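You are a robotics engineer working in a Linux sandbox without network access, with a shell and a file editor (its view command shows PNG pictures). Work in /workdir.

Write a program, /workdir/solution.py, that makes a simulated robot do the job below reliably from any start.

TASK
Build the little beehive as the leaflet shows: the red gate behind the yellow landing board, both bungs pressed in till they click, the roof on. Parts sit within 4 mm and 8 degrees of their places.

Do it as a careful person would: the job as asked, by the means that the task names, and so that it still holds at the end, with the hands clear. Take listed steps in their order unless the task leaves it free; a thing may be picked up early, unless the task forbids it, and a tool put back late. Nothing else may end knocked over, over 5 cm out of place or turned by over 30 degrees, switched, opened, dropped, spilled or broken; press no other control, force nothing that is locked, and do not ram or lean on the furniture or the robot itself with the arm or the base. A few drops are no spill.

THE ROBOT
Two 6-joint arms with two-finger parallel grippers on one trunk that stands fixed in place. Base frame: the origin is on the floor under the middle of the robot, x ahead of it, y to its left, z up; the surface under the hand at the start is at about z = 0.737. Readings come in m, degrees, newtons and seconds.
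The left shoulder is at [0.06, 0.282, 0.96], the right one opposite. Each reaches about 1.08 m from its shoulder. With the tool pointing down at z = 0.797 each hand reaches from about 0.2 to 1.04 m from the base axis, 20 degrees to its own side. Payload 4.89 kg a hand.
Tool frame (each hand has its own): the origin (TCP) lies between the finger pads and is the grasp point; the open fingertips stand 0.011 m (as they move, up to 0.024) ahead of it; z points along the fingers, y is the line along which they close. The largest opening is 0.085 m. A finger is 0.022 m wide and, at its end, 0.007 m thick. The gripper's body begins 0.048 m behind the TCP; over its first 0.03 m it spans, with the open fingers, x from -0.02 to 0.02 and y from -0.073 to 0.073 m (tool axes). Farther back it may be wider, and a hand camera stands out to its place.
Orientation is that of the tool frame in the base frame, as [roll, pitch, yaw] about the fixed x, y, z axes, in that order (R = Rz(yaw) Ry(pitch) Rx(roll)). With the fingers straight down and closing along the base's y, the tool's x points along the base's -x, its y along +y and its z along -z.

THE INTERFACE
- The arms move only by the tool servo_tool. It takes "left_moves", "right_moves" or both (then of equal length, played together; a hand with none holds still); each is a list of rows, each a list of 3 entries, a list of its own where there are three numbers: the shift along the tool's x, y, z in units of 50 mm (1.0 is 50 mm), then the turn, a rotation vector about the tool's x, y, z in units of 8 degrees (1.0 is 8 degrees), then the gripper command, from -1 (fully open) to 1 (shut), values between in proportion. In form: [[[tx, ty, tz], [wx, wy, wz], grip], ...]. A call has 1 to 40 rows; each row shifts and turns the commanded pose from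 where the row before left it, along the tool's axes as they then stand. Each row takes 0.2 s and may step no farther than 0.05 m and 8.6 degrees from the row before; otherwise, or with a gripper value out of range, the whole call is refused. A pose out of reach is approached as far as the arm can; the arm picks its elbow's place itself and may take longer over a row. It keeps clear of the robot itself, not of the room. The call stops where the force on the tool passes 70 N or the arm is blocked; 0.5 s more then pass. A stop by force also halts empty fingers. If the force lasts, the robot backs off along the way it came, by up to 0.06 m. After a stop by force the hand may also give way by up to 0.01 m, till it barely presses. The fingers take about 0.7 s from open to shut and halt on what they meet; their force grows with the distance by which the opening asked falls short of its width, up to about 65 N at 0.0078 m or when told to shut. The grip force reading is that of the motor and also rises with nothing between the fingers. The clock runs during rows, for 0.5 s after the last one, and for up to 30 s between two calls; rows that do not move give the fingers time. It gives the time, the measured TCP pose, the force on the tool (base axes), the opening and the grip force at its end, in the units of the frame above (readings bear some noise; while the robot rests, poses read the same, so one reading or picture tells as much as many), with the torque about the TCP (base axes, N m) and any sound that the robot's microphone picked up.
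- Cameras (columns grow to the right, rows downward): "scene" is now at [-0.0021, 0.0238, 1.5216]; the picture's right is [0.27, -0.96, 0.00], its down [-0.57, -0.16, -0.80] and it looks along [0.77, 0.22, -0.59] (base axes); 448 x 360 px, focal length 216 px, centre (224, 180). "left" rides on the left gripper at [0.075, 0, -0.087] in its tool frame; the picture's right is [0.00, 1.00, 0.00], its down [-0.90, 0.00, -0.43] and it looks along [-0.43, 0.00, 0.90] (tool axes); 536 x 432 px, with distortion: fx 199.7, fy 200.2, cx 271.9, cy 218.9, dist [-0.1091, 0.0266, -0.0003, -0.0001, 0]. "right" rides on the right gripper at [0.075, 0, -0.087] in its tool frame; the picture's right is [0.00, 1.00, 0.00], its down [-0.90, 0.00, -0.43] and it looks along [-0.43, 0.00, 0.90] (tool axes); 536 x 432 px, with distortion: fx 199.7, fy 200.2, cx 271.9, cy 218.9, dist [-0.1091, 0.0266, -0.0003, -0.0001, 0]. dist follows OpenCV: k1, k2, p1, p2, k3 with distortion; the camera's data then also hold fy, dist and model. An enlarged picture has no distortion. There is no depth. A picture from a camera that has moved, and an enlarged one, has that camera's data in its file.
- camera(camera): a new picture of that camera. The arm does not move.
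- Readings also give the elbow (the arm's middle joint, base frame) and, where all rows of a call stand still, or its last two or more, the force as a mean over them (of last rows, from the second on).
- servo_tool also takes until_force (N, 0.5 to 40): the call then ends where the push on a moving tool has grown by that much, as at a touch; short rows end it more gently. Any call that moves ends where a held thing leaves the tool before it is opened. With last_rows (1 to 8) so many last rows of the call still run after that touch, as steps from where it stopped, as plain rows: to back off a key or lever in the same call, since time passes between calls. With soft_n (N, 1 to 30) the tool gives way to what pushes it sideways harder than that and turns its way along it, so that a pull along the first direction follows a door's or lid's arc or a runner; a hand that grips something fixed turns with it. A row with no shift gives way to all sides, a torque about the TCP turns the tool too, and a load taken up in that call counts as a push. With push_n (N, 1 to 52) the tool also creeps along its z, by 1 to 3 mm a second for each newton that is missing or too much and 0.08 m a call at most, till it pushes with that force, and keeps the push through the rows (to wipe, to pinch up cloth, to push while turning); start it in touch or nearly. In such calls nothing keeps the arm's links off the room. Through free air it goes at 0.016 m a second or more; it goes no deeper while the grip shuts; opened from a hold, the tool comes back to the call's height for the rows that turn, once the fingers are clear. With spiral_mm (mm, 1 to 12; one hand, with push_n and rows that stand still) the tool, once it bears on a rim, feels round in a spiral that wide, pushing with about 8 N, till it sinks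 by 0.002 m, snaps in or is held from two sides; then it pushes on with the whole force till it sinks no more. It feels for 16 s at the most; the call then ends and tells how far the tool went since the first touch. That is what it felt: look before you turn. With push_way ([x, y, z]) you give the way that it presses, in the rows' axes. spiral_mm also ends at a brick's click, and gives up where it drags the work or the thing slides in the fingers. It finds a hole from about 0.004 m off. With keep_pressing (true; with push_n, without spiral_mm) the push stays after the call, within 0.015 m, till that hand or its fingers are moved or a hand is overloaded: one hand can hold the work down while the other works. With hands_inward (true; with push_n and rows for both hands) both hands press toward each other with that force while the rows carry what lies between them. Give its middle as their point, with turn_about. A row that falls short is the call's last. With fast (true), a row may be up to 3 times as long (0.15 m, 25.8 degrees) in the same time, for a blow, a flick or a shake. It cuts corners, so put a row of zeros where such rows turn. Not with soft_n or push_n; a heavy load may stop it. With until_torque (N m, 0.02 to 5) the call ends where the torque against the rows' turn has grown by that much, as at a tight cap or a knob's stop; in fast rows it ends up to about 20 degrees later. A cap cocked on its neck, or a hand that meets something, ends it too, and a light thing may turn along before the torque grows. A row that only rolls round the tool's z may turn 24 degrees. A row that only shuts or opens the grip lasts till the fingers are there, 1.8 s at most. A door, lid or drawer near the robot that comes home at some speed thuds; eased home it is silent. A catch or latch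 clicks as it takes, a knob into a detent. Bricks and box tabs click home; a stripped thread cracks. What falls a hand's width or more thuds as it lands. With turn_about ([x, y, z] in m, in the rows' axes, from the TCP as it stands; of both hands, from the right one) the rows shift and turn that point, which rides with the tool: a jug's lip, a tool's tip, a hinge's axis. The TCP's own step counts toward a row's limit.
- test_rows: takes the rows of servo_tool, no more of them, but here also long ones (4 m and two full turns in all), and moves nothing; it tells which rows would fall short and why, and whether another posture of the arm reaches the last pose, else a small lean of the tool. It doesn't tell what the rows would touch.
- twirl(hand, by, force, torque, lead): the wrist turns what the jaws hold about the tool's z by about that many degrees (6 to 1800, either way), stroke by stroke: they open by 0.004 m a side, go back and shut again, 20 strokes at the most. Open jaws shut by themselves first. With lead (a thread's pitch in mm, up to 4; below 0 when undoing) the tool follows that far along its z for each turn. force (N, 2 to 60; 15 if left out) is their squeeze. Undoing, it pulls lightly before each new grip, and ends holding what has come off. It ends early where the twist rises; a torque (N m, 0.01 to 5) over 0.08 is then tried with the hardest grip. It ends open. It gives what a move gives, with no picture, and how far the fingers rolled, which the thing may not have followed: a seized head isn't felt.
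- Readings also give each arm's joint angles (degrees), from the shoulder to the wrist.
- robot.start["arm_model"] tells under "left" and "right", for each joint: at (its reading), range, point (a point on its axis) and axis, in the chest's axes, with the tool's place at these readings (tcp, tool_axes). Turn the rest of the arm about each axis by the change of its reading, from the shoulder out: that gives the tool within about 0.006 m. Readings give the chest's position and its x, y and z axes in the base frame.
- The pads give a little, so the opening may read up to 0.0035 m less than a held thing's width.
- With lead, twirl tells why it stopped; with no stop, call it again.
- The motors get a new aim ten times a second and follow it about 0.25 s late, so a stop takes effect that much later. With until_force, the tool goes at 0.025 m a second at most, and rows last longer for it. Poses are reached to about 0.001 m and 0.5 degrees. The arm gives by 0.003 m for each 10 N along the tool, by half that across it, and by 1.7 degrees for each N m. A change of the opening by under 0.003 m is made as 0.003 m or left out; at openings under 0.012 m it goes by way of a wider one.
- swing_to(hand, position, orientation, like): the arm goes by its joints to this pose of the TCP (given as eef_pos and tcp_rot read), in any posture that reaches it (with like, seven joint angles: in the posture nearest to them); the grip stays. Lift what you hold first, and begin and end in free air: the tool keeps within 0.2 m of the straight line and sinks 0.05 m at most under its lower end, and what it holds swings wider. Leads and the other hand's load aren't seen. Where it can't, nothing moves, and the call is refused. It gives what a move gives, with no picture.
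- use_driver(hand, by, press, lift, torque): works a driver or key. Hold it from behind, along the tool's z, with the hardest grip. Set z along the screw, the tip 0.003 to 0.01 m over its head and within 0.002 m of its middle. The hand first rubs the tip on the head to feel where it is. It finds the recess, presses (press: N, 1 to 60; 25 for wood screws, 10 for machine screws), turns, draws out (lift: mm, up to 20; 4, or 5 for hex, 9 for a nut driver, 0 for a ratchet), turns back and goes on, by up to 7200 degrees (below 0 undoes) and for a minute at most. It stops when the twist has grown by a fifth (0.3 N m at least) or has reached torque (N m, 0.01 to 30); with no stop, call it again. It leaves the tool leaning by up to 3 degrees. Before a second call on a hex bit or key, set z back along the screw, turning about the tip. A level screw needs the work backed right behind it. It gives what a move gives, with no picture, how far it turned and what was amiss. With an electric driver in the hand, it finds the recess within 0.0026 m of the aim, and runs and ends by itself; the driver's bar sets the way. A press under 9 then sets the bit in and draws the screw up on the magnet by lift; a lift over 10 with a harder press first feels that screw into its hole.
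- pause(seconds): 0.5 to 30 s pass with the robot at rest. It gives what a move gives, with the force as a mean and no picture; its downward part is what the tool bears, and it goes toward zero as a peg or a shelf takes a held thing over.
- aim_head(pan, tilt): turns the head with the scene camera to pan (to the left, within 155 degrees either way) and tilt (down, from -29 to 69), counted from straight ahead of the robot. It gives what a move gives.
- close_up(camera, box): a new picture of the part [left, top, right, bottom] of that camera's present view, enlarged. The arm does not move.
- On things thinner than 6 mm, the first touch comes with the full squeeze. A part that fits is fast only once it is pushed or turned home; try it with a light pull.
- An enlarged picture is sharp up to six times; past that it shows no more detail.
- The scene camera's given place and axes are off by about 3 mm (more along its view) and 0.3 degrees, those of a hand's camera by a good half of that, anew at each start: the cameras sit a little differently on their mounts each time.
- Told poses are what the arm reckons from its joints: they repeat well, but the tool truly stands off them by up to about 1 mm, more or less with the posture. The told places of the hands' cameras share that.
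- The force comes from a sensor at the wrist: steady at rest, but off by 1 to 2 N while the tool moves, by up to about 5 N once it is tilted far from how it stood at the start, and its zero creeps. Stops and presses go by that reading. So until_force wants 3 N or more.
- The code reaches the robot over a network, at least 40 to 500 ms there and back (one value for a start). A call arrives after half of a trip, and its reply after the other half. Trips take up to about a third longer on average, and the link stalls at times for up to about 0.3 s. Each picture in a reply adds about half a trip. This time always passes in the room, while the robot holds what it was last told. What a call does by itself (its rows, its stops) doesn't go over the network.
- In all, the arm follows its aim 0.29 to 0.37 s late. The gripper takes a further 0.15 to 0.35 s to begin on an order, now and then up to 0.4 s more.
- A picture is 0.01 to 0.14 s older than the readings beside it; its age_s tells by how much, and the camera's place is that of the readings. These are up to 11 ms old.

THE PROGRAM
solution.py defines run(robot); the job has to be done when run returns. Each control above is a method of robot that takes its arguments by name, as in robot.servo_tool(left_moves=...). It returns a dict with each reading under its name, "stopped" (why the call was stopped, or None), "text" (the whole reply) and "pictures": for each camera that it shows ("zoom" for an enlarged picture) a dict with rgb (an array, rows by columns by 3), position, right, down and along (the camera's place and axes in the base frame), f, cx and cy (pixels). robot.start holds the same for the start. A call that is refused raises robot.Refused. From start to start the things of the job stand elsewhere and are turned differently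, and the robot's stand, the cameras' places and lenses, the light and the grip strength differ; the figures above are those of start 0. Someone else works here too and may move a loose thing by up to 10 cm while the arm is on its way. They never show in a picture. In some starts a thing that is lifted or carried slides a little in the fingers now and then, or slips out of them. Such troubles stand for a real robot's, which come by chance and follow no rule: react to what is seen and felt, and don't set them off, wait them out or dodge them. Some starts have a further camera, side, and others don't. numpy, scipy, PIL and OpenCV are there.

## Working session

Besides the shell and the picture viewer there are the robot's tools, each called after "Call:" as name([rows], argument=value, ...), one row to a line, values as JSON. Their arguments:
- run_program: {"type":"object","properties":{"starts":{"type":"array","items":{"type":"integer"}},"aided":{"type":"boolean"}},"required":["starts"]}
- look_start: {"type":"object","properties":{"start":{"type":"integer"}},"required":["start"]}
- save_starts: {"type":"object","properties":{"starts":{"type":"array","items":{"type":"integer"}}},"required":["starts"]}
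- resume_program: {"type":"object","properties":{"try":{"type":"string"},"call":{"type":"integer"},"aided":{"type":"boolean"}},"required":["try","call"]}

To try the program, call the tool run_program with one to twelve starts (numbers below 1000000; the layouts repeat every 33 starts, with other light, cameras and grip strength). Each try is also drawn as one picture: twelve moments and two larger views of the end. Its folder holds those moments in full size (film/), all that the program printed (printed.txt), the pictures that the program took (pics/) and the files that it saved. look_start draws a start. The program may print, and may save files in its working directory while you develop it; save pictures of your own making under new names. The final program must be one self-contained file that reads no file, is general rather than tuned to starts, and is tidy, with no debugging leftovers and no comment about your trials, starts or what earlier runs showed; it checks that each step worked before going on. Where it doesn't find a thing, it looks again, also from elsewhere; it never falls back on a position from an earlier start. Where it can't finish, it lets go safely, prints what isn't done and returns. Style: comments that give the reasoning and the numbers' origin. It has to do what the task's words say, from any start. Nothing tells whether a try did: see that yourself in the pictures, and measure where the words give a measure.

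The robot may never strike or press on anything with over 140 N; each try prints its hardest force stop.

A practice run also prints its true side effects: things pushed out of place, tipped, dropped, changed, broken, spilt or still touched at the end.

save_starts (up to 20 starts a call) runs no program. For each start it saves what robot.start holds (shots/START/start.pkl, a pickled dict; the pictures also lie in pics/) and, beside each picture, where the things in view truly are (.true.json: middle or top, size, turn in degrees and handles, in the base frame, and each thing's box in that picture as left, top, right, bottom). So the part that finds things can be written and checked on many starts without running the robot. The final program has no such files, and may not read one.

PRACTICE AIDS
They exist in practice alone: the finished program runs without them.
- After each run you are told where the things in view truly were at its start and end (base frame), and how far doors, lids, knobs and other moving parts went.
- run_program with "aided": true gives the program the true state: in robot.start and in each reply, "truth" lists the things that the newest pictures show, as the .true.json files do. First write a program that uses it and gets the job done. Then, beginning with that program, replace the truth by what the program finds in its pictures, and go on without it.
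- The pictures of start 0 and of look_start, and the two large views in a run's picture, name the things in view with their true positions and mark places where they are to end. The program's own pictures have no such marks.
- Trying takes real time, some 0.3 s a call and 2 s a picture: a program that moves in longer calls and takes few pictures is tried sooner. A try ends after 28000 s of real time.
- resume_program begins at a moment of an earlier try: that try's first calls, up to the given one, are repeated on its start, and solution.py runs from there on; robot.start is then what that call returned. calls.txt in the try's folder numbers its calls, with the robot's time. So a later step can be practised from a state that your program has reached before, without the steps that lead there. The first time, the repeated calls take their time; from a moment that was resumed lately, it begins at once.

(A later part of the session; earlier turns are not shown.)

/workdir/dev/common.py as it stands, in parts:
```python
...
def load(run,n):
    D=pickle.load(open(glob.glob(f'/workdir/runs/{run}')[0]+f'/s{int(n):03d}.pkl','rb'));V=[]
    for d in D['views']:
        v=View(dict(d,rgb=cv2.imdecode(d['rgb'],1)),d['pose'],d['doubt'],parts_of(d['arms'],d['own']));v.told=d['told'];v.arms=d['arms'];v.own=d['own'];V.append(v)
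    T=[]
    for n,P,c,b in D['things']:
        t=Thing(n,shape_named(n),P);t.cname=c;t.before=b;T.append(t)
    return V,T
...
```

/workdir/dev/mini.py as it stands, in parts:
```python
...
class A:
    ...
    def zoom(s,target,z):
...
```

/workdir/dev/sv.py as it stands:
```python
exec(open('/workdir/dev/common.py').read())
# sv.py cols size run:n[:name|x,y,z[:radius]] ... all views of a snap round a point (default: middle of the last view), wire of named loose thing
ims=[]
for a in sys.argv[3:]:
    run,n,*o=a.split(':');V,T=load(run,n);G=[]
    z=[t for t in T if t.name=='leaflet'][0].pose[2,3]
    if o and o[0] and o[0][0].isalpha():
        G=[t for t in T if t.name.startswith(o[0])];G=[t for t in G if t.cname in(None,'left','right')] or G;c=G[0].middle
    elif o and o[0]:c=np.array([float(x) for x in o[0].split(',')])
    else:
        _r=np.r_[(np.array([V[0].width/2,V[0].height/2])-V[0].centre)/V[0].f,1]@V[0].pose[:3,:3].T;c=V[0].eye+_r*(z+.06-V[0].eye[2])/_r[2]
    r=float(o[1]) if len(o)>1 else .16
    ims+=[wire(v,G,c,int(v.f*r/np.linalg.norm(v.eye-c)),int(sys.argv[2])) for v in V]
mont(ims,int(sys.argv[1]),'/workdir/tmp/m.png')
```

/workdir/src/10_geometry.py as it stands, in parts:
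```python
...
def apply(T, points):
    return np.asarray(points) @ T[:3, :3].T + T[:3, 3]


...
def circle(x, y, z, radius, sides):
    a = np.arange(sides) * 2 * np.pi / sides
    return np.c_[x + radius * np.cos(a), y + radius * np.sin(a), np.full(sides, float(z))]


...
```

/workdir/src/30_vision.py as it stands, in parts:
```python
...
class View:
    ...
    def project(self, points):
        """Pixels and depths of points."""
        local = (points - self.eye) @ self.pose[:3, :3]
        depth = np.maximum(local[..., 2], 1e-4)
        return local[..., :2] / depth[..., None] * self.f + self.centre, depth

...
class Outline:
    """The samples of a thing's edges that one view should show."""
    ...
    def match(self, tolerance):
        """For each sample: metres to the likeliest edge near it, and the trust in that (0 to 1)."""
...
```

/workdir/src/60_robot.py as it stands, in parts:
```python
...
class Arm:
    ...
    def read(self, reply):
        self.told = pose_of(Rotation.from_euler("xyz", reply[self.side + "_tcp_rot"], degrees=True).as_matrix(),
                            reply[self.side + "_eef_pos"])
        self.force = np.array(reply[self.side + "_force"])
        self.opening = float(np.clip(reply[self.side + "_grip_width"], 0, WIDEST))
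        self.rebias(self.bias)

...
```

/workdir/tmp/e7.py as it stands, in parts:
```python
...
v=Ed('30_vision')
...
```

```bash
cd /workdir && for s in 21 23; do sed -n "/===== 4 /,/===== 5 /p" runs/022_start$s/log.txt | cut -c1-230; done; sed -n 105,146p runs/021_start23/calls.txt | tr '\n' ';'; ls runs/021_start23/pics/*.png | sed -n 55,80p | xargs -n1 basename | tr '\n' ' '; cat runs/021_start23/pics/158_zoom.json; cat dev/common.py
```

```text
[212|36] ===== 4 gate
[212|36] route gate 1.45 [('left', 'tcp 0 -13 98 z 0.0 -0.3 -1.0 x 0 1 -0')]
[219|36]   mv l 26  [638.8 113.  899.3] (-0.2 0.7 0.2 | 0.32 0.13 -0.09) F [-0.6 -0.1 -0.8] w 36.0  
[219|36] lock gate's stand [1.0]
[219|36] lock gate [0.94]
[219|36] snap 21 study gate [0.94 1.  ] sd (0.1 0.4 0.2 | 0.27 0.13 0.30) dpart (0.0 0.1 -0.1 | 0.07 0.17 -0.15) dbase (1.3 0.2 -0.1 | 0.00 0.00 -0.38) view (0.0 -0.2 0.1 | 0.08 -0.07 0.02)
[221|36]   mv l 3 {'until_force': 6} [634.8 111.3 881.5] (0.1 -0.6 -0.0 | -0.09 -0.25 0.14) F [-0.5  0.  -0.8] w 36.0  
[222|36]   mv l 2  [634.5 112.3 881.4] (-0.3 -0.0 -0.1 | -0.00 0.00 0.00) F [-1.  -0.1 -1.4] w 36.0  
[225|36]   mv l 4 {'until_force': 5} [625.9 111.1 850.1] (-0.4 -0.4 -0.4 | -0.00 0.00 0.00) F [ 0.   0.7 -1.9] w 36.0  
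[227|36]   mv l 3  [625.9 111.1 850.2]  F [-0.1  0.3 -1.8] w 12.0  
[229|36]   mv l 4 {'until_force': 12} [626.  111.1 893.2] (0.1 0.0 -0.1 | -0.00 0.00 0.00) F [-0.3  0.6 -2.6] w 12.0  
[237|36]   mv l 33  [931.  130.8 950.2] (1.2 -0.1 -0.6 | 0.08 -0.07 0.02) F [ 0.1 -0.5  0.5] w 12.0  
[237|36] lock hive floor [0.9]
[237|37] lock gate [0.88, 0.87]
[237|37] snap 22 study gate [0.89 0.88] sd (0.1 0.2 0.2 | 0.17 0.11 0.33) dhold (-0.3 -0.1 0.1 | 0.11 0.58 0.44) dbase (0.1 -0.5 0.0 | -0.01 -0.02 -0.02) view (0.1 -0.2 -0.0 | -0.15 0.12 -0.14)
[240|37]   mv l 4 {'until_force': 5} [917.4 132.7 926.5] (0.1 -0.1 0.6 | 0.14 0.04 -0.05) F [ 1.  -0.1  0.4] w 12.0  
[240|37] lock hive floor [0.87, 0.86]
[240|37] lock gate [0.91]
[240|37] snap 23 study gate [0.92 0.91] sd (0.2 0.6 0.3 | 0.47 0.18 0.39) dhold (0.1 0.1 -0.1 | -0.10 -0.26 -0.36) dbase (-0.1 -0.0 -0.0 | -0.01 -0.02 0.01) view (0.2 -0.4 0.1 | -0.11 0.12 -0.10)
[242|37]   mv l 2  [917.7 132.2 925.2] (0.4 -0.6 -0.7 | -0.12 0.04 0.12) F [ 2.6 -0.5  0.2] w 12.0  
[243|37]   mv l 2  [917.9 133.4 926.1] (0.2 0.2 -0.1 | -0.11 -0.08 -0.03) F [ 2.8 -1.4  0.1] w 12.0  
[245|37]   mv l 2  [917.6 133.7 926.1] (0.7 0.3 0.0 | -0.11 -0.08 -0.03) F [ 3.9 -2.3  0.4] w 12.0  
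[245|37] off at entry (0.4 -0.4 0.2 | -0.19 0.31 0.07)
[247|37]   mv l 16 {'until_force': 5} [917.2 133.4 910.4] (-0.4 -0.3 41.0 | -0.00 -0.00 -0.10) F [ 0.9 -1.2  0.5] w 12.0 stopped in row 10 (left hand): TOUCH; the commanded pose now lies on the row's line, as far along as the tool
[247|37] lowered to 49.5 drop 8.499999999999986
[249|37]   mv l 9 {'until_force': 5} [916.7 133.5 909.2] (-0.6 0.1 39.8 | -0.02 -0.10 0.00) F [ 0.8 -1.3 -0.1] w 12.0 stopped in row 2 (left hand): TOUCH; the commanded pose now lies on the row's line, as far along as the tool got
[249|37] lowered to 48.3 drop 8.499999999999986
[250|37]   mv l 4  [916.4 133.4 925.8] (-0.3 -0.1 -0.1 | 0.32 0.14 -0.12) F [ 3.2 -0.6  0. ] w 12.0  
[254|37]   mv r 17  [ 821.8  -48.1 1025.5] (0.5 0.3 -0.1 | 0.03 0.27 -0.14) F [-1.8  0.7  0.7] w 60.4  
[254|38] lock hive floor [0.9, 0.89]
[254|38] lock gate [0.93]
[254|38] snap 24 study gate [0.9  0.93] sd (0.2 0.3 0.1 | 0.24 0.18 0.16) dhold (0.1 0.1 -0.1 | 0.13 0.32 0.08) dbase (-0.7 0.2 -0.2 | -0.01 -0.02 -0.31) view (0.2 0.2 -0.1 | -0.16 -0.03 -0.09)
[257|39]   mv l 2  [916.6 133.1 926.2] (0.2 0.3 0.1 | 0.11 0.08 0.03) F [2.3 0.1 0.2] w 12.0  
[257|39] off at entry (0.3 0.3 0.5 | 0.18 0.14 0.05)
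[261|39]   mv l 17 {'until_force': 5} [916.2 132.9 874.6] (-0.4 -0.2 5.4 | -0.02 -0.10 -0.10) F [ 0.7 -0.5  0.5] w 12.0 stopped in row 17 (left hand): TOUCH; the commanded pose now lies on the row's line, as far along as the tool 
[261|39] lowered to 13.9 drop 8.499999999999986
[262|39]   mv l 2 {'until_force': 5} [916.2 133.2 869.9] (-0.0 0.3 0.7 | -0.00 0.00 -0.00) F [ 0.6 -0.6  1. ] w 12.0  
[262|39] lowered to 9.2 drop 8.499999999999986
[264|39]   mv l 3  [916.2 133.2 869.8]  F [ 0.3 -0.7  1.3] w 14.9  
[266|39]   mv l 7  [916.5 132.7 914.1] (0.3 -0.5 -0.7 | -0.00 0.00 -0.00) F [ 0.1 -0.8  0.2] w 14.9  
[266|39] lookouts [0.04] 0.91
[270|39]   mv r 17  [ 500.  -550.5 1169.8] (-0.0 -0.5 -0.2 | -0.14 -0.13 0.20) F [ 0.1  0.5 -0.1] w 60.4  
[277|39]   mv l 28  [842.1 201.4 926. ] (-0.8 0.2 0.6 | -0.21 0.08 0.39) F [ 0.5 -1.8 -1.4] w 14.9  
[277|39] lock hive floor [0.92]
[277|39] lock gate [0.61, 0.58, 0.57]
[277|39] snap 25 study gate [0.63 0.93] sd (1.4 1.4 0.8 | 0.89 0.90 0.38) dpart (-0.2 -0.6 -2.8 | 0.75 1.01 -0.77) dbase (0.1 0.1 -0.0 | -0.02 -0.01 -0.04) view (-0.1 -0.6 0.1 | 0.03 -0.02 -0.01)
[277|39] seated (0.4 0.6 -2.7 | 1.18 -0.56 -0.75)
[277|39] ===== 5 end
[232|39] ===== 4 gate
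[232|40] route gate 2.41 [('left', 'tcp 0 -10 101 z 0.0 -0.5 -0.9 x 0 1 -0')]
[237|40]   mv l 19  [668.9  61.2 895.6] (-0.0 -0.1 -0.7 | 0.25 0.03 -0.03) F [-0.9 -0.1  1.2] w 36.4  
[237|40] lock gate's stand [0.95]
[237|40] lock gate [0.81, 0.8]
[237|40] snap 22 study gate [0.81 0.96] sd (0.2 0.5 0.2 | 0.31 0.15 0.39) dpart (0.7 -0.2 -0.2 | 0.08 0.08 -1.84) dbase (2.4 -0.9 -0.3 | 0.01 -0.00 -5.34) view (-0.1 -0.0 0.3 | 0.23 -0.01 0.07)
[239|40]   mv l 3 {'until_force': 6} [660.5  61.2 880.8] (-0.2 -0.1 0.2 | -0.05 -0.27 0.09) F [-0.2  0.2  1.8] w 36.4  
[241|40]   mv l 4 {'until_force': 5} [645.   62.8 852.7] (0.3 -0.2 -0.3 | 0.00 -0.00 -0.00) F [-0.3  0.2  1.7] w 36.4  
[243|40]   mv l 3  [645.   62.8 852.8]  F [-0.4  0.1  1.9] w 11.9  
[246|40]   mv l 4 {'until_force': 12} [645.   63.1 895.5] (0.0 0.3 -0.2 | 0.00 -0.00 -0.00) F [-0.7  0.2  1. ] w 11.9  
[255|40]   mv l 45  [939.9  90.5 994.6] (0.1 0.2 41.5 | 0.06 -0.03 0.05) F [ 1.4 -0.3  0.4] w 11.9  
[257|40]   mv l 45  [940.1  90.5 953.1] (0.3 0.2 -0.0 | -0.03 -0.04 0.00) F [1.  0.3 0.6] w 11.9  
[257|41] lock hive floor [0.81, 0.79]
[257|41] lock gate [0.89, 0.88]
[257|41] snap 23 study gate [0.9 0.8] sd (0.1 0.3 0.3 | 0.27 0.13 0.55) dhold (1.8 -0.1 1.5 | 0.07 -3.13 0.29) dbase (-0.9 -0.5 -0.3 | -0.02 -0.03 -0.05) view (-0.9 0.3 0.1 | -0.01 0.21 -0.05)
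[263|41]   mv r 17  [ 930.2 -110.9 1024.5] (1.1 -2.8 -1.0 | 0.04 0.15 -0.16) F [ 4.1 -0.3  2.1] w 28.4  
[263|41] lock hive floor [0.85, 0.84]
[263|42] lock gate [0.88, 0.87]
[263|42] snap 24 study gate [0.88 0.83] sd (0.1 0.1 0.1 | 0.11 0.12 0.15) dhold (0.5 0.1 -1.0 | 0.02 -0.13 -0.07) dbase (1.1 -1.0 -0.2 | -0.01 -0.02 -0.01) view (0.3 -0.3 0.5 | -0.11 0.24 -0.24)
[266|42]   mv l 4 {'until_force': 5} [931.7  87.8 930. ] (-0.1 -0.3 0.5 | -0.24 0.06 -0.09) F [1.4 0.  0.4] w 11.9  
[266|42] lock hive floor [0.81, 0.8]
[266|42] lock gate [0.84, 0.83]
[266|43] snap 25 study gate [0.84 0.83] sd (0.2 0.2 0.1 | 0.20 0.19 0.18) dhold (-0.1 0.0 0.2 | -0.06 0.09 -0.25) dbase (0.1 0.1 -0.2 | -0.01 -0.00 -0.02) view (0.0 -0.3 0.0 | -0.00 0.05 -0.24)
[268|43]   mv l 2  [931.1  88.9 929.7] (-0.4 0.1 -0.2 | -0.00 0.00 -0.00) F [1.7 0.4 0.2] w 11.9  
[268|43] off at entry (0.6 0.4 0.1 | -0.02 0.20 0.17)
[272|43]   mv l 14 {'until_force': 5} [931.4  88.9 883.8] (0.3 -0.0 0.2 | -0.00 0.00 -0.00) F [ 0.9  0.2 -0.2] w 11.9  
[272|43] lowered to 19.2 drop 18.999999999999996
[273|43]   mv l 3  [931.4  88.9 883.7]  F [0.9 0.5 0. ] w 14.8  
[275|43]   mv l 7  [931.   89.2 928.6] (-0.4 0.3 -0.1 | -0.00 0.00 -0.00) F [1.8 0.6 0.2] w 14.8  
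[275|43] lookouts [0.] 0.84
[280|43]   mv r 17  [ 500.5 -549.6 1169.5] (0.5 0.4 -0.5 | -0.01 -0.11 0.08) F [-0.2  0.5 -0.7] w 28.4  
[285|43]   mv l 17  [929.4  86.7 957.9] (0.3 -0.2 -0.4 | 0.13 -0.11 0.09) F [-0.9  1.7  1.6] w 14.8  
[285|43] lock hive floor [0.86, 0.85]
[285|43] lock gate [0.81, 0.83]
[285|43] snap 26 study gate [0.81 0.87] sd (0.7 0.6 0.7 | 0.43 0.48 0.26) dpart (0.2 3.1 1.3 | 0.58 0.08 0.46) dbase (-0.5 0.9 -0.1 | 0.01 0.02 0.04) view (-0.1 -0.4 0.6 | 0.06 0.19 -0.18)
[285|44] seated (2.6 -0.9 1.5 | 0.01 -0.59 0.33)
[285|44] ===== 5 end
105 204.3 s servo_tool;106 206.0 s servo_tool;107 207.7 s servo_tool;108 211.8 s servo_tool;109 214.0 s servo_tool;110 214.0 s close_up;111 214.2 s close_up;112 216.8 s servo_tool;113 216.9 s close_up;114 217.0 s close_up;115 218.8 s servo_tool;116 220.0 s servo_tool;117 226.9 s servo_tool;118 228.2 s servo_tool;119 230.3 s servo_tool;120 230.4 s close_up;121 230.5 s close_up;122 235.7 s servo_tool;123 235.8 s close_up;124 235.9 s close_up;125 237.7 s servo_tool;126 239.9 s servo_tool;127 241.8 s servo_tool;128 244.5 s servo_tool;129 253.5 s servo_tool;130 254.4 s servo_tool;131 254.5 s close_up;132 254.6 s close_up;133 257.2 s servo_tool;134 257.3 s close_up;135 257.4 s close_up;136 259.3 s servo_tool;137 262.8 s servo_tool;138 264.3 s servo_tool;139 266.4 s servo_tool;140 266.6 s close_up;141 266.7 s close_up;142 272.9 s servo_tool;143 273.0 s close_up;144 273.1 s close_up;145 273.2 s close_up;146 273.3 s close_up;137_zoom.png 138_zoom.png 145_zoom.png 146_zoom.png 148_zoom.png 149_zoom.png 158_zoom.png 159_zoom.png 161_zoom.png 162_zoom.png 167_zoom.png 168_zoom.png 171_zoom.png 172_zoom.png 173_zoom.png 174_zoom.png 176_zoom.png 177_zoom.png 179_zoom.png 180_zoom.png 181_zoom.png 182_zoom.png 183_zoom.png 184_zoom.png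 185_zoom.png 186_zoom.png {"position": [0.9616, 0.0922, 1.0667], "right": [0.0945, -0.9956, -0.0049], "down": [-0.9924, -0.0938, -0.0808], "along": [0.0799, 0.0125, -0.9967], "f": 1175.9, "cx": 270.3, "cy": -47.6, "age_s": 0.026}import sys,json,glob,time,pickle;sys.path.insert(0,'/workdir/dev')
from tools import *
for f in sorted(glob.glob('/workdir/src/*.py')):exec(compile(open(f).read(),f,'exec'))
LK=[Linkage([0.06,0.42,0.96]),Linkage([0.06,-0.42,0.96])]
def parts_of(arms,own=None):
    out=[]
    for i,(P,w) in enumerate(arms):
        out.append(Thing('hand',hand_shape(round(w/MM)),P))
        if i!=own: out+=[Thing("link", rod_shape(round(np.linalg.norm(b - a) / MM), round(r / MM)),pose_of(frame_along(b - a), a)) for a,b,r in LK[i].links(P)]
    return out
def view_of(d,doubt=None,own=None): return View(d,d['pose'].copy(),spread(.1,.1,.01,.01) if doubt is None else doubt,parts_of(d['arms'],own))
def truth(s):
    T={}
    for t in json.load(open(f'/workdir/shots/{s}/pics/000_scene.true.json'))['things']:T.setdefault(t['name'],[]).append(t)
    return T
def data(s): return pickle.load(open(sorted(glob.glob(f'/workdir/runs/00[78]_start{s}/data.pkl'))[-1],'rb'))['views']
exec(open('/workdir/dev/debug.py').read());_LOG[0]=sys.stdout
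def snap(*a):pass
@functools.lru_cache(None)
def shape_named(n):
    return {'hive floor':floor_shape,'wall rack':wall_rack_shape,'frame rack':frame_rack_shape,"gate's stand":stand_shape,'leaflet':leaflet_shape,'end wall':end_wall_shape,'plain long wall':lambda:long_wall_shape(False),'numbered long wall':lambda:long_wall_shape(True),'gate':gate_shape,'frame':frame_shape,'excluder':excluder_shape,'feeder':feeder_shape,'crown board':crown_shape,'bung':bung_shape,'roof':roof_shape,'fingertips':lambda:fingertips_shape(0.06)}[n]()
def load(run,n):
    D=pickle.load(open(glob.glob(f'/workdir/runs/{run}')[0]+f'/s{int(n):03d}.pkl','rb'));V=[]
    for d in D['views']:
        v=View(dict(d,rgb=cv2.imdecode(d['rgb'],1)),d['pose'],d['doubt'],parts_of(d['arms'],d['own']));v.told=d['told'];v.arms=d['arms'];v.own=d['own'];V.append(v)
    T=[]
    for n,P,c,b in D['things']:
        t=Thing(n,shape_named(n),P);t.cname=c;t.before=b;T.append(t)
    return V,T
def wire(v,things,centre,r,size=550,gain=True):
    im=np.ascontiguousarray(v.rgb[:,:,::-1].astype(np.uint8))
    p=v.project(centre)[0].astype(int);x0,y0=max(p[0]-r,0),max(p[1]-r,0)
    c=np.zeros((2*r,2*r,3),np.uint8);q=im[y0:y0+2*r,x0:x0+2*r];c[:q.shape[0],:q.shape[1]]=q
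    if gain:c=np.clip((c/255.)**0.7*280,0,255).astype(np.uint8)
    c=cv2.resize(c,(size,size),interpolation=cv2.INTER_CUBIC);k=size/(2*r)
    for t in things:
        for s in t.shape.solids:
            P=(v.project(apply(t.pose,s.corners))[0]-[x0,y0]+.5)*k-.5
            e=apply(inverse(t.pose),v.eye)
            for i,j,f,g in s.edges:
                if max(s.planes[f]@np.r_[e,1],s.planes[g]@np.r_[e,1])>0:
                    cv2.line(c,tuple((P[i]*16).astype(int).tolist()),tuple((P[j]*16).astype(int).tolist()),(255,255,0),1,cv2.LINE_AA,4)
    return c
exec(open('/workdir/dev/faces.py').read())
```

```bash
cd /workdir && cat > dev/pp.py <<'E'
import sys,glob,cv2,numpy as np
# pp.py run cols call call ... : the pictures taken at these calls
run=glob.glob('/workdir/runs/'+sys.argv[1])[0]
calls=[int(l.split()[0]) for l in open(run+'/calls.txt') if 'close_up' in l]
pics=sorted(glob.glob(run+'/pics/*zoom.png'),key=lambda f:int(f.split('/')[-1].split('_')[0]))
M=dict(zip(calls,pics));ims=[]
for c in sys.argv[3:]:
    im=cv2.resize(cv2.imread(M[int(c)]),(536,432));cv2.putText(im,c+' '+M[int(c)].split('/')[-1],(5,20),0,.6,(0,255,255),2);ims.append(im)
n=int(sys.argv[2]);ims+=[ims[0]*0]*(-len(ims)%n)
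cv2.imwrite('/workdir/tmp/m.png',np.vstack([np.hstack(ims[i:i+n]) for i in range(0,len(ims),n)]))
E
python3 dev/pp.py 021_start23 3 123 131 132 134 135 140
```

```text
(no output)
```

View /workdir/tmp/m.png

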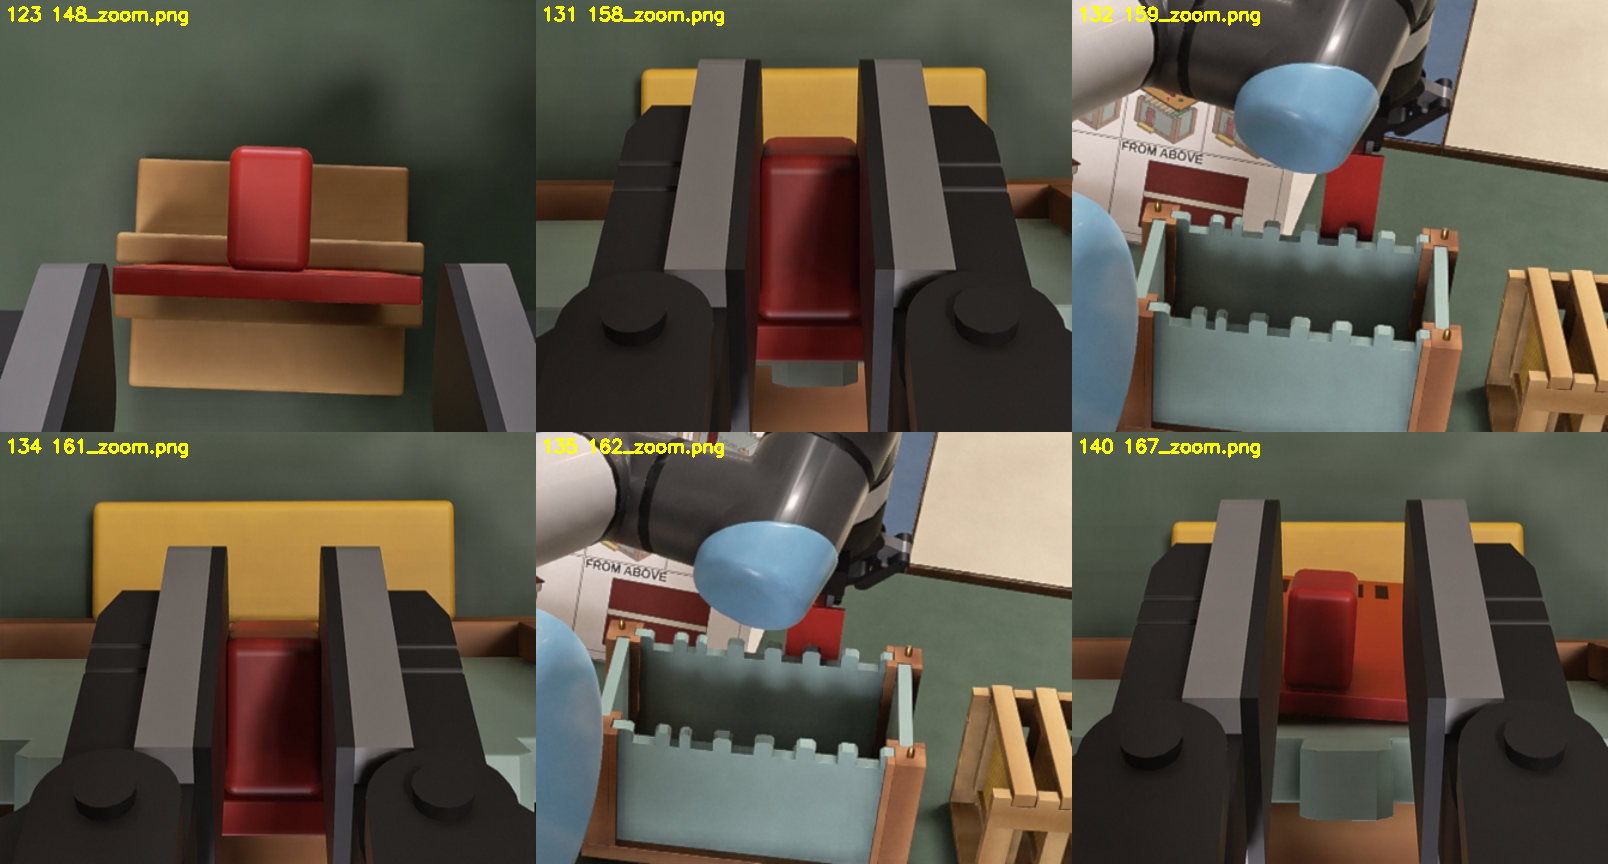

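```bash
cd /workdir && python3 dev/pp.py 021_start21 3 124 136 137 && cp tmp/m.png tmp/a.png && python3 dev/pp.py 021_start22 3 149 155 163 && python3 -c "
import cv2,numpy as np
cv2.imwrite('tmp/m.png',np.vstack([cv2.imread('tmp/a.png'),cv2.imread('tmp/m.png')]))"; sed -n "/===== 4 /,/===== 5 /p" runs/022_start22/log.txt | grep -v -E " lock |  mv" | cut -c1-200
```

```text
[232|49] ===== 4 gate
[232|51] route gate 5.72 [('left', 'tcp 0 18 25 z 0.0 -1.0 0.0 x 0 0 1'), ('right', 'tcp 0 -13 98 z 0.0 -0.3 -1.0 x 0 -1 0')]
[244|51] snap 22 study gate [0.96] sd (0.8 0.9 0.8 | 0.38 0.21 0.61) dpart (1.0 -0.1 -0.4 | 0.04 0.06 -0.16) view (0.0 0.4 0.2 | 0.04 -0.02 -0.03)
[244|52] search gate [(0.95, 0.33)]
[244|52] search gate [(0.73, 0.23), (0.82, 0.26), (0.79, 0.27)]
[244|52] SETBACK the gate cannot be taken as planned
[250|52] snap 23 stock
[250|54] route gate 5.72 [('left', 'tcp 0 18 35 z 0.0 -1.0 0.0 x 0 0 1'), ('right', 'tcp 0 -13 98 z 0.0 -0.3 -1.0 x 0 -1 0')]
[258|54] snap 24 study gate [0.92] sd (0.8 0.9 0.8 | 0.35 0.21 0.55) dpart (0.1 -0.0 -0.3 | -0.09 -0.11 -0.06) view (0.2 0.3 0.2 | 0.03 -0.03 -0.03)
[258|54] search gate [(0.92, 0.35)]
[258|54] search gate [(0.69, 0.23), (0.84, 0.29), (0.8, 0.3)]
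[267|54] route gate 3.22 [('left', 'tcp 0 18 35 z -0.0 -1.0 0.0 x 0 0 1'), ('right', 'tcp 0 -13 98 z 0.0 -0.3 -1.0 x 0 -1 0')]
[280|54] snap 25 study gate [0.79] sd (0.7 0.6 0.6 | 0.13 0.17 0.19) dhold (0.5 0.0 -1.2 | 0.20 -0.58 -0.08) view (-0.1 0.5 -0.1 | 0.00 0.08 -0.17)
[280|55] search gate [(0.64, 0.32)]
[280|55] search gate [(0.56, 0.21), (0.51, 0.19), (0.44, 0.16)]
[304|56] snap 26 study gate [0.75 0.92] sd (0.2 0.1 0.2 | 0.10 0.18 0.16) dhold (0.2 -0.5 0.7 | -0.45 -0.18 -0.43) dbase (0.5 1.1 0.2 | 0.00 0.03 -0.01) view (-0.3 0.5 -0.9 | 0.26 -0.03 -0.11)
[307|57] search gate [(0.67, 0.21), (0.64, 0.21), (0.42, 0.09), (0.38, 0.07)]
[307|58] snap 27 study gate [0.7 0.9] sd (0.4 0.2 0.2 | 0.13 0.29 0.18) dhold (-0.0 0.1 -0.0 | 0.16 -0.03 0.08) dbase (-0.1 0.1 0.2 | 0.01 0.03 -0.00) view (-0.5 0.3 -0.8 | 0.27 -0.07 -0.07)
[310|58] off at entry (-0.2 -0.1 0.1 | -0.14 0.11 -0.10)
[314|58] lowered to 8.0 drop 8.499999999999986
[318|58] lookouts [0.69] 0.92
[318|59] snap 28 study gate [0.63 0.94] sd (0.9 0.4 1.1 | 0.30 0.60 0.57) dpart (0.6 -0.8 -0.1 | -0.18 0.27 -0.14) dbase (-0.2 -0.4 0.2 | -0.01 0.03 -0.00) view (0.1 0.7 -0.9 | 0.13 0.13 -0.06)
[318|59] seated (-1.2 -0.3 -0.2 | 0.20 0.19 -0.15)
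[318|59] ===== 5 end
```

View /workdir/tmp/m.png

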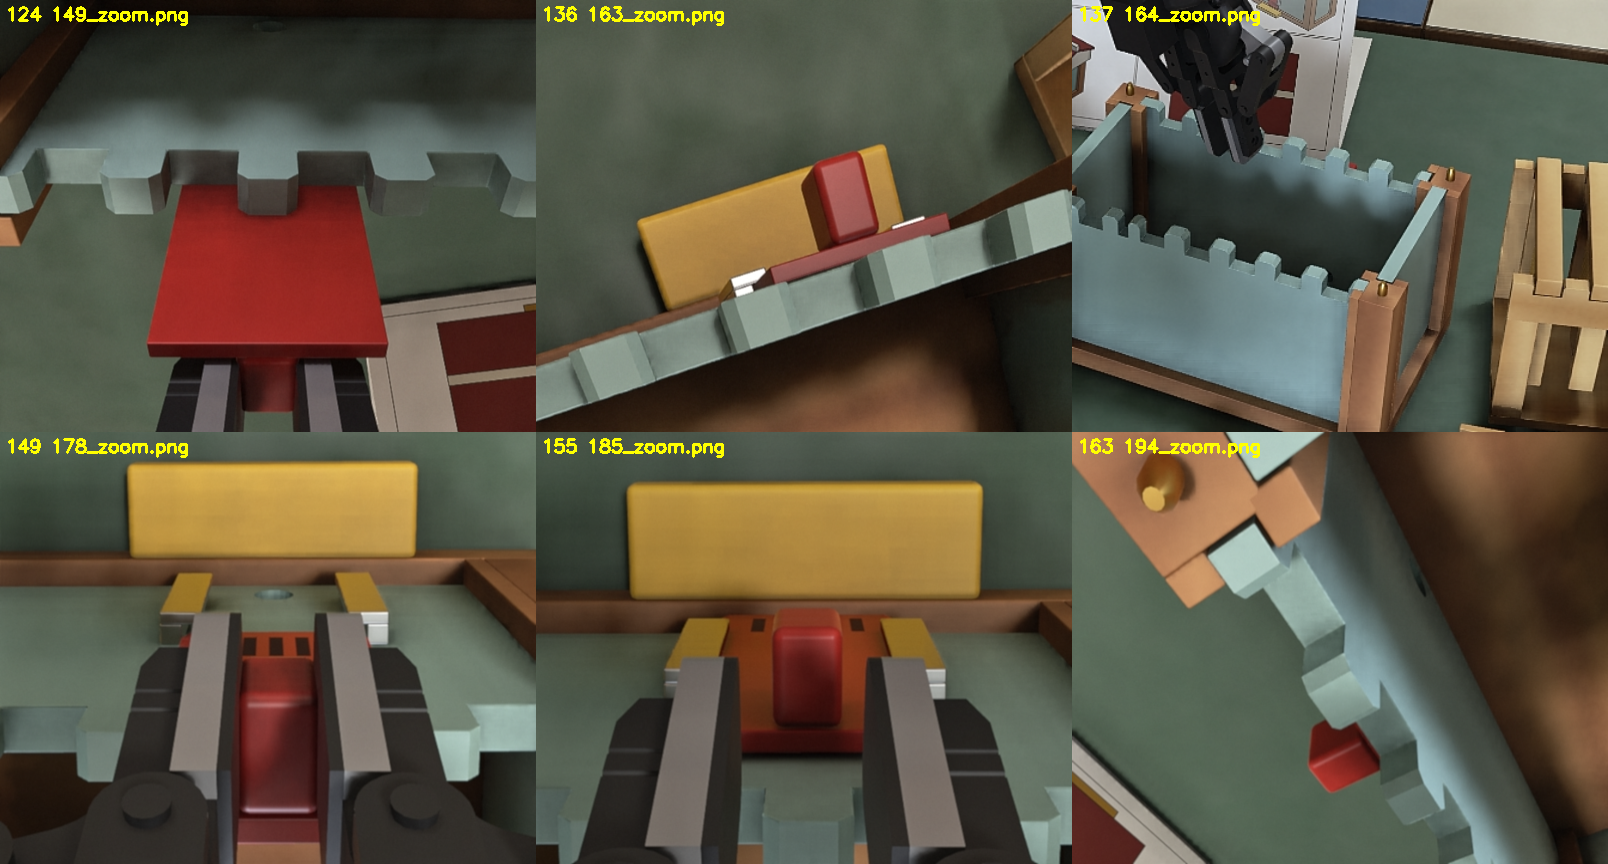

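```bash
cd /workdir && python3 dev/sv.py 3 500 022_start21:24:gate:0.075 022_start23:25:gate:0.075; cat dev/mock.py
```

```text
exec(open('/workdir/dev/common.py').read())
import os,io,contextlib
class Fake:
    class Refused(Exception):pass
    def __init__(s,st):
        s.start=pickle.load(open(f'/workdir/shots/{st}/start.pkl','rb'));s.r=dict(s.start,text='',stopped=None);s.w={'left':0,'right':0};s.rows=0
    def servo_tool(s,left_moves=None,right_moves=None,**k):
        a='left' if left_moves else 'right'
        T=pose_of(Rotation.from_euler('xyz',s.r[a+'_tcp_rot'],degrees=True).as_matrix(),s.r[a+'_eef_pos'])
        for t,w,g in left_moves or right_moves:
            assert np.linalg.norm(t)<=1 and np.linalg.norm(w)<=8.6/8,('row',t,w)
            T=T@pose_of(Rotation.from_rotvec(np.array(w)*8,degrees=True).as_matrix(),np.array(t)*.05);s.rows+=1
            if not LK[a=='right'].reaches(T,-0.009):s.bad+=1
        s.r=dict(s.r,**{a+'_eef_pos':T[:3,3],a+'_tcp_rot':Rotation.from_matrix(T[:3,:3]).as_euler('xyz',degrees=True),a+'_grip_width':max(s.w[a],(1-g)/2*.085)})
        if g<1:s.w[a]=0
        return s.r
    bad=0
def moved(*a):pass
OUT=[]
def note(*a):
    if a[0]=='route':OUT.append(''.join(s[0].upper() for s,_ in a[3])+f'{a[2]:.1f}'+(str(a[3]) if VERB else ''))
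    if a[0]=='hive move':OUT[:]=[o for o in OUT if not o.startswith('mv')]+['mv(%d,%d,%d:%.1f b%d)'%a[1:6]]
    if a[0]=='SETBACK':OUT.append('!'+str(a[1])[-22:])
VERB=os.environ.get('V')
Room.study=lambda *a:None
_c=Job.close_on
def close_on(self,part,grip):
    f=grip.arm.set_fingers
    def g(o):
        if o==0:self.body.robot.w[grip.arm.side]=grip.width
        f(o)
    grip.arm.set_fingers=g
    try:_c(self,part,grip)
    finally:del grip.arm.set_fingers
Job.close_on=close_on
def look_round(self):
    for a in self.body.arms:
        if not a.held:self.park(a)
Job.look_round=look_round;Job.survey=lambda s:None
ATTEMPTS=2
if os.environ.get('WIT'):
    _l=Job.lower
    def lower(self,arm):
        self.planner.setbacks=1;_l(self,arm);self.planner.setbacks=0
    Job.lower=lower
    def st_(self,arms,part,base,pts):
        if base is self.floor and part.carrier is arms[0] and not OUT[-1].startswith('w'):OUT.append('w%.1f'%abs(arms[0].pose[:3,1]@arms[1].pose[:3,2]) if len(arms)>1 else 'w-')
    Room.study=st_
def setup(st):
    job=Job(Fake(st));room=job.room
    for arm in job.body.arms:arm.follow(line(arm.pose,arm.parking,.04))
    v=view_of(data(st)['over']);z=truth(st)['hive floor'][0]['foot_top_z'][0];room.table=Table(v,z);f=f'/workdir/tmp/lay{st}.pkl'
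    if not os.path.exists(f):
        room.find_missing([v]);pickle.dump([(t.pose,t.carrier is None,t in room.unseen) for t in room.everything],open(f,'wb'))
    room.unseen=set()
    for t,(P,free,un) in zip(room.everything,pickle.load(open(f,'rb'))):
        t.pose=P
        if free:t.carrier=None
        if un:room.unseen.add(t);OUT.append('unseen '+t.name)
    job.get_ready=lambda:None
    return job
if __name__=='__main__':
  for arg in sys.argv[1:]:
    st,_,seed=arg.partition(':');t0=time.time();OUT.clear();job=setup(int(st));room=job.room
    if seed:
        rng=np.random.default_rng(int(seed));f=room.floor;P=f.pose
        for _ in range(3000):
            f.pose=shift(rng.uniform(.72,.93),rng.uniform(.05,.3),P[2,3])@turn('z',rng.choice([-90,0,90,180])+rng.uniform(-25,25))
            if shape_gaps(f.shape,f.pose[None],blocks_of(room.known([f])))[0]>.015:break
        else:f.pose=P
        OUT.append(f'{f.pose[0,3]:.2f},{f.pose[1,3]:.2f},{heading(f.pose):.0f}')
    try:
        with contextlib.redirect_stdout(io.StringIO()):job.build()
    except Setback as e:OUT.append('FAIL')
    with contextlib.redirect_stdout(io.StringIO()):job.withdraw()
    print(arg,f'{time.time()-t0:.0f}s',job.body.robot.bad,*OUT,flush=True)
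```

View /workdir/tmp/m.png

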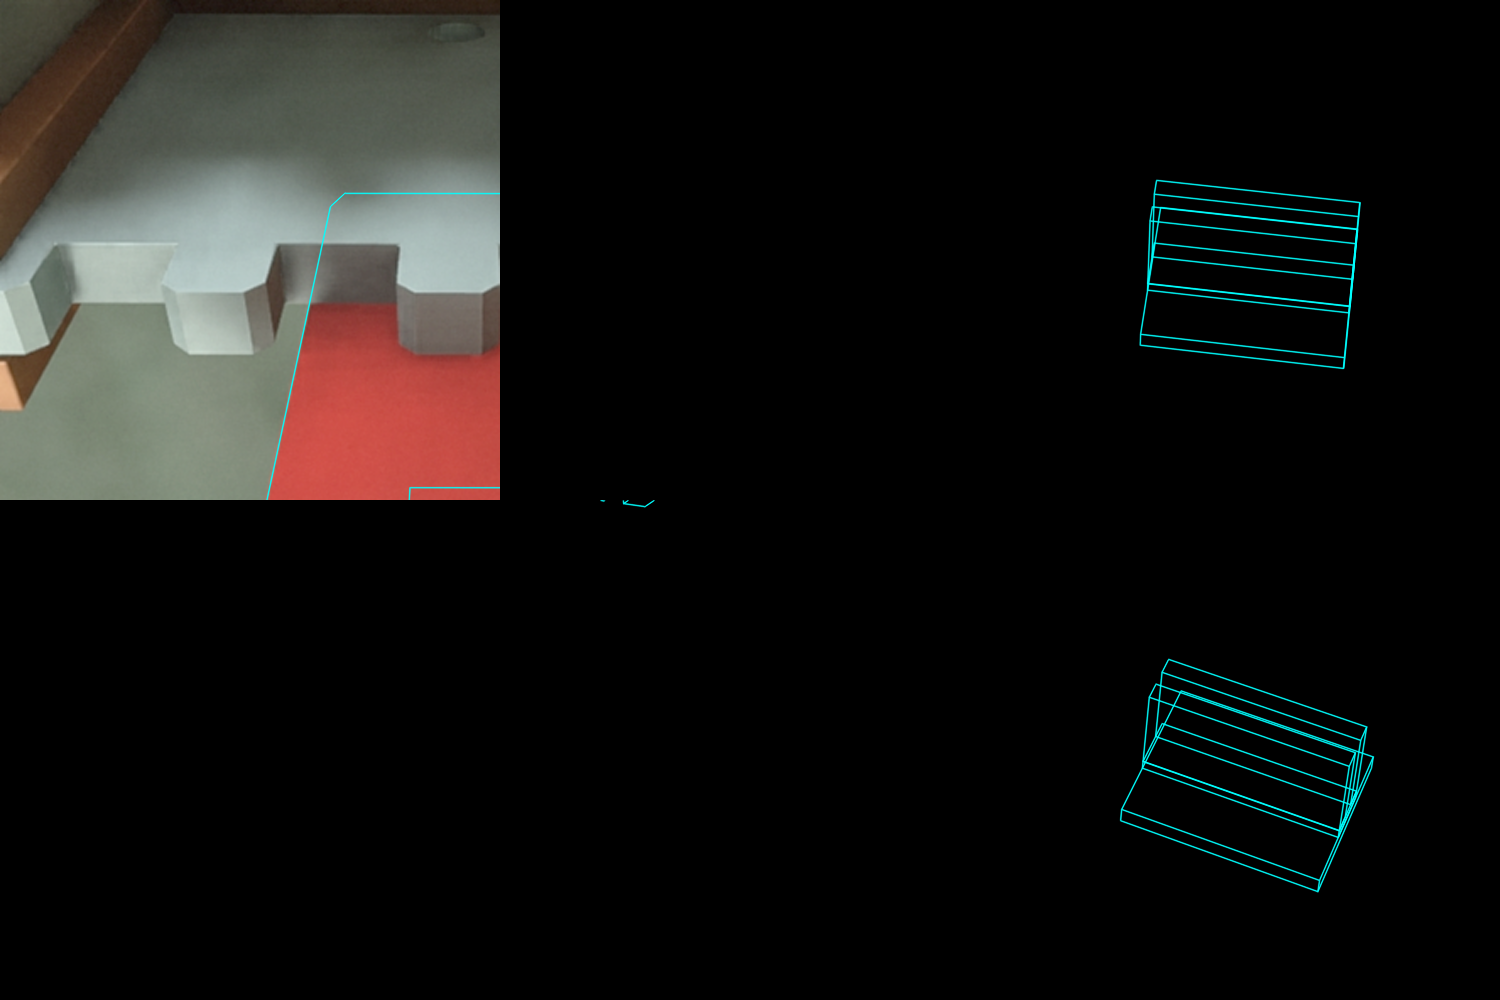

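```bash
cd /workdir && sed -i 's/G=\[t for t in T if t.name.startswith(o\[0\])\];/G=[t for t in T if t.name==o[0]] or [t for t in T if t.name.startswith(o[0])];/' dev/sv.py && python3 dev/sv.py 3 400 022_start21:24:gate:0.07 022_start23:25:gate:0.07
```

```text
(no output)
```

View /workdir/tmp/m.png

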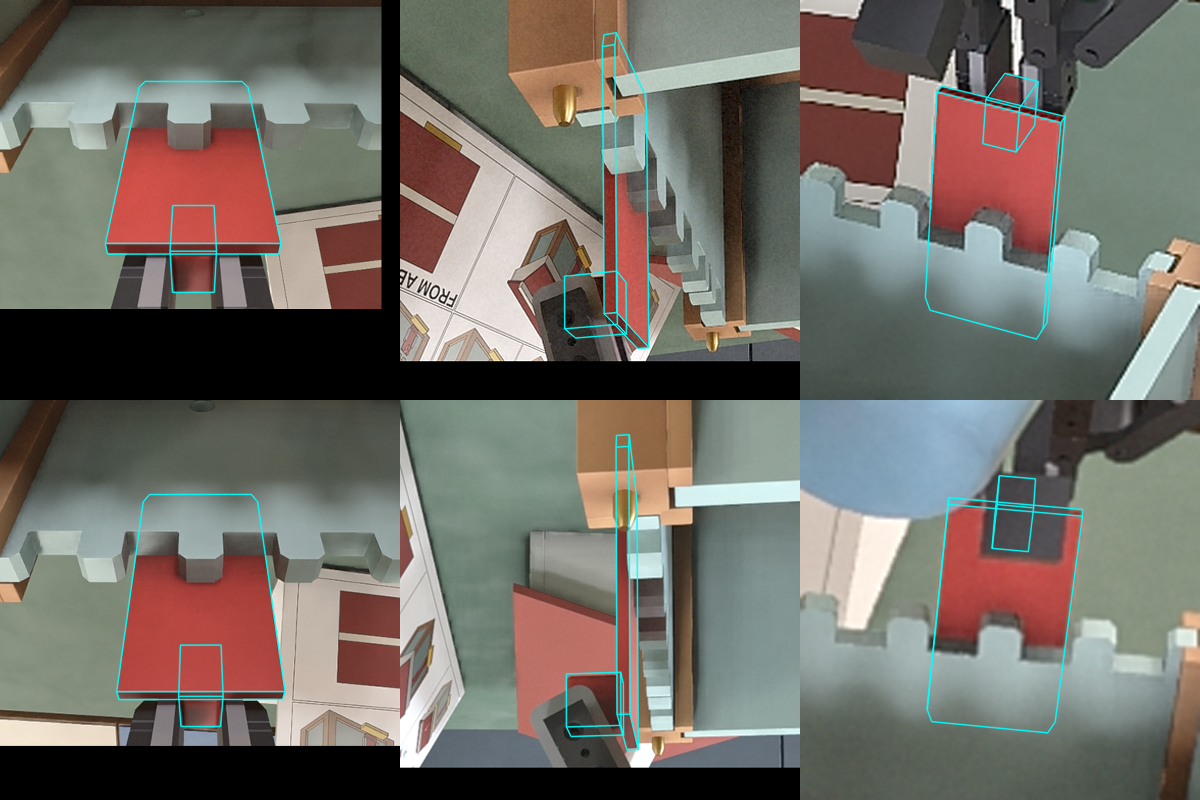

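```bash
cd /workdir && cat > tmp/v.py <<'E'
exec(open('/workdir/dev/common.py').read())
ims=[]
for run,n in (('022_start21',25),('022_start23',26),('022_start22',28)):
    V,T=load(run,n);g=[t for t in T if t.name=='gate'][0];v=V[0]
    im=np.ascontiguousarray(v.rgb[:,:,::-1].astype(np.uint8));k=2
    im=cv2.resize(im,None,fx=k,fy=k,interpolation=cv2.INTER_CUBIC)
    o=Outline(g,v,T);m,tr=o.match(.0007)
    for p,nn,b,t,mm,s in zip(o.pixels,o.normals,o.border,tr,m,o.scale):
        cv2.circle(im,tuple(((p+.5)*k-.5).round().astype(int).tolist()),2,((0,255,0) if t>.25 else (255,0,255)) if b else (255,255,0),-1)
    c=((v.project(apply(g.pose,(0,-.005,.07)))[0])*k).astype(int);x0=np.clip(c[0]-270,0,im.shape[1]-540);y0=np.clip(c[1]-220,0,im.shape[0]-440)
    ims.append(im[y0:y0+440,x0:x0+540])
cv2.imwrite('tmp/m.png',np.hstack(ims))
E
python3 tmp/v.py
```

```text
(no output)
```

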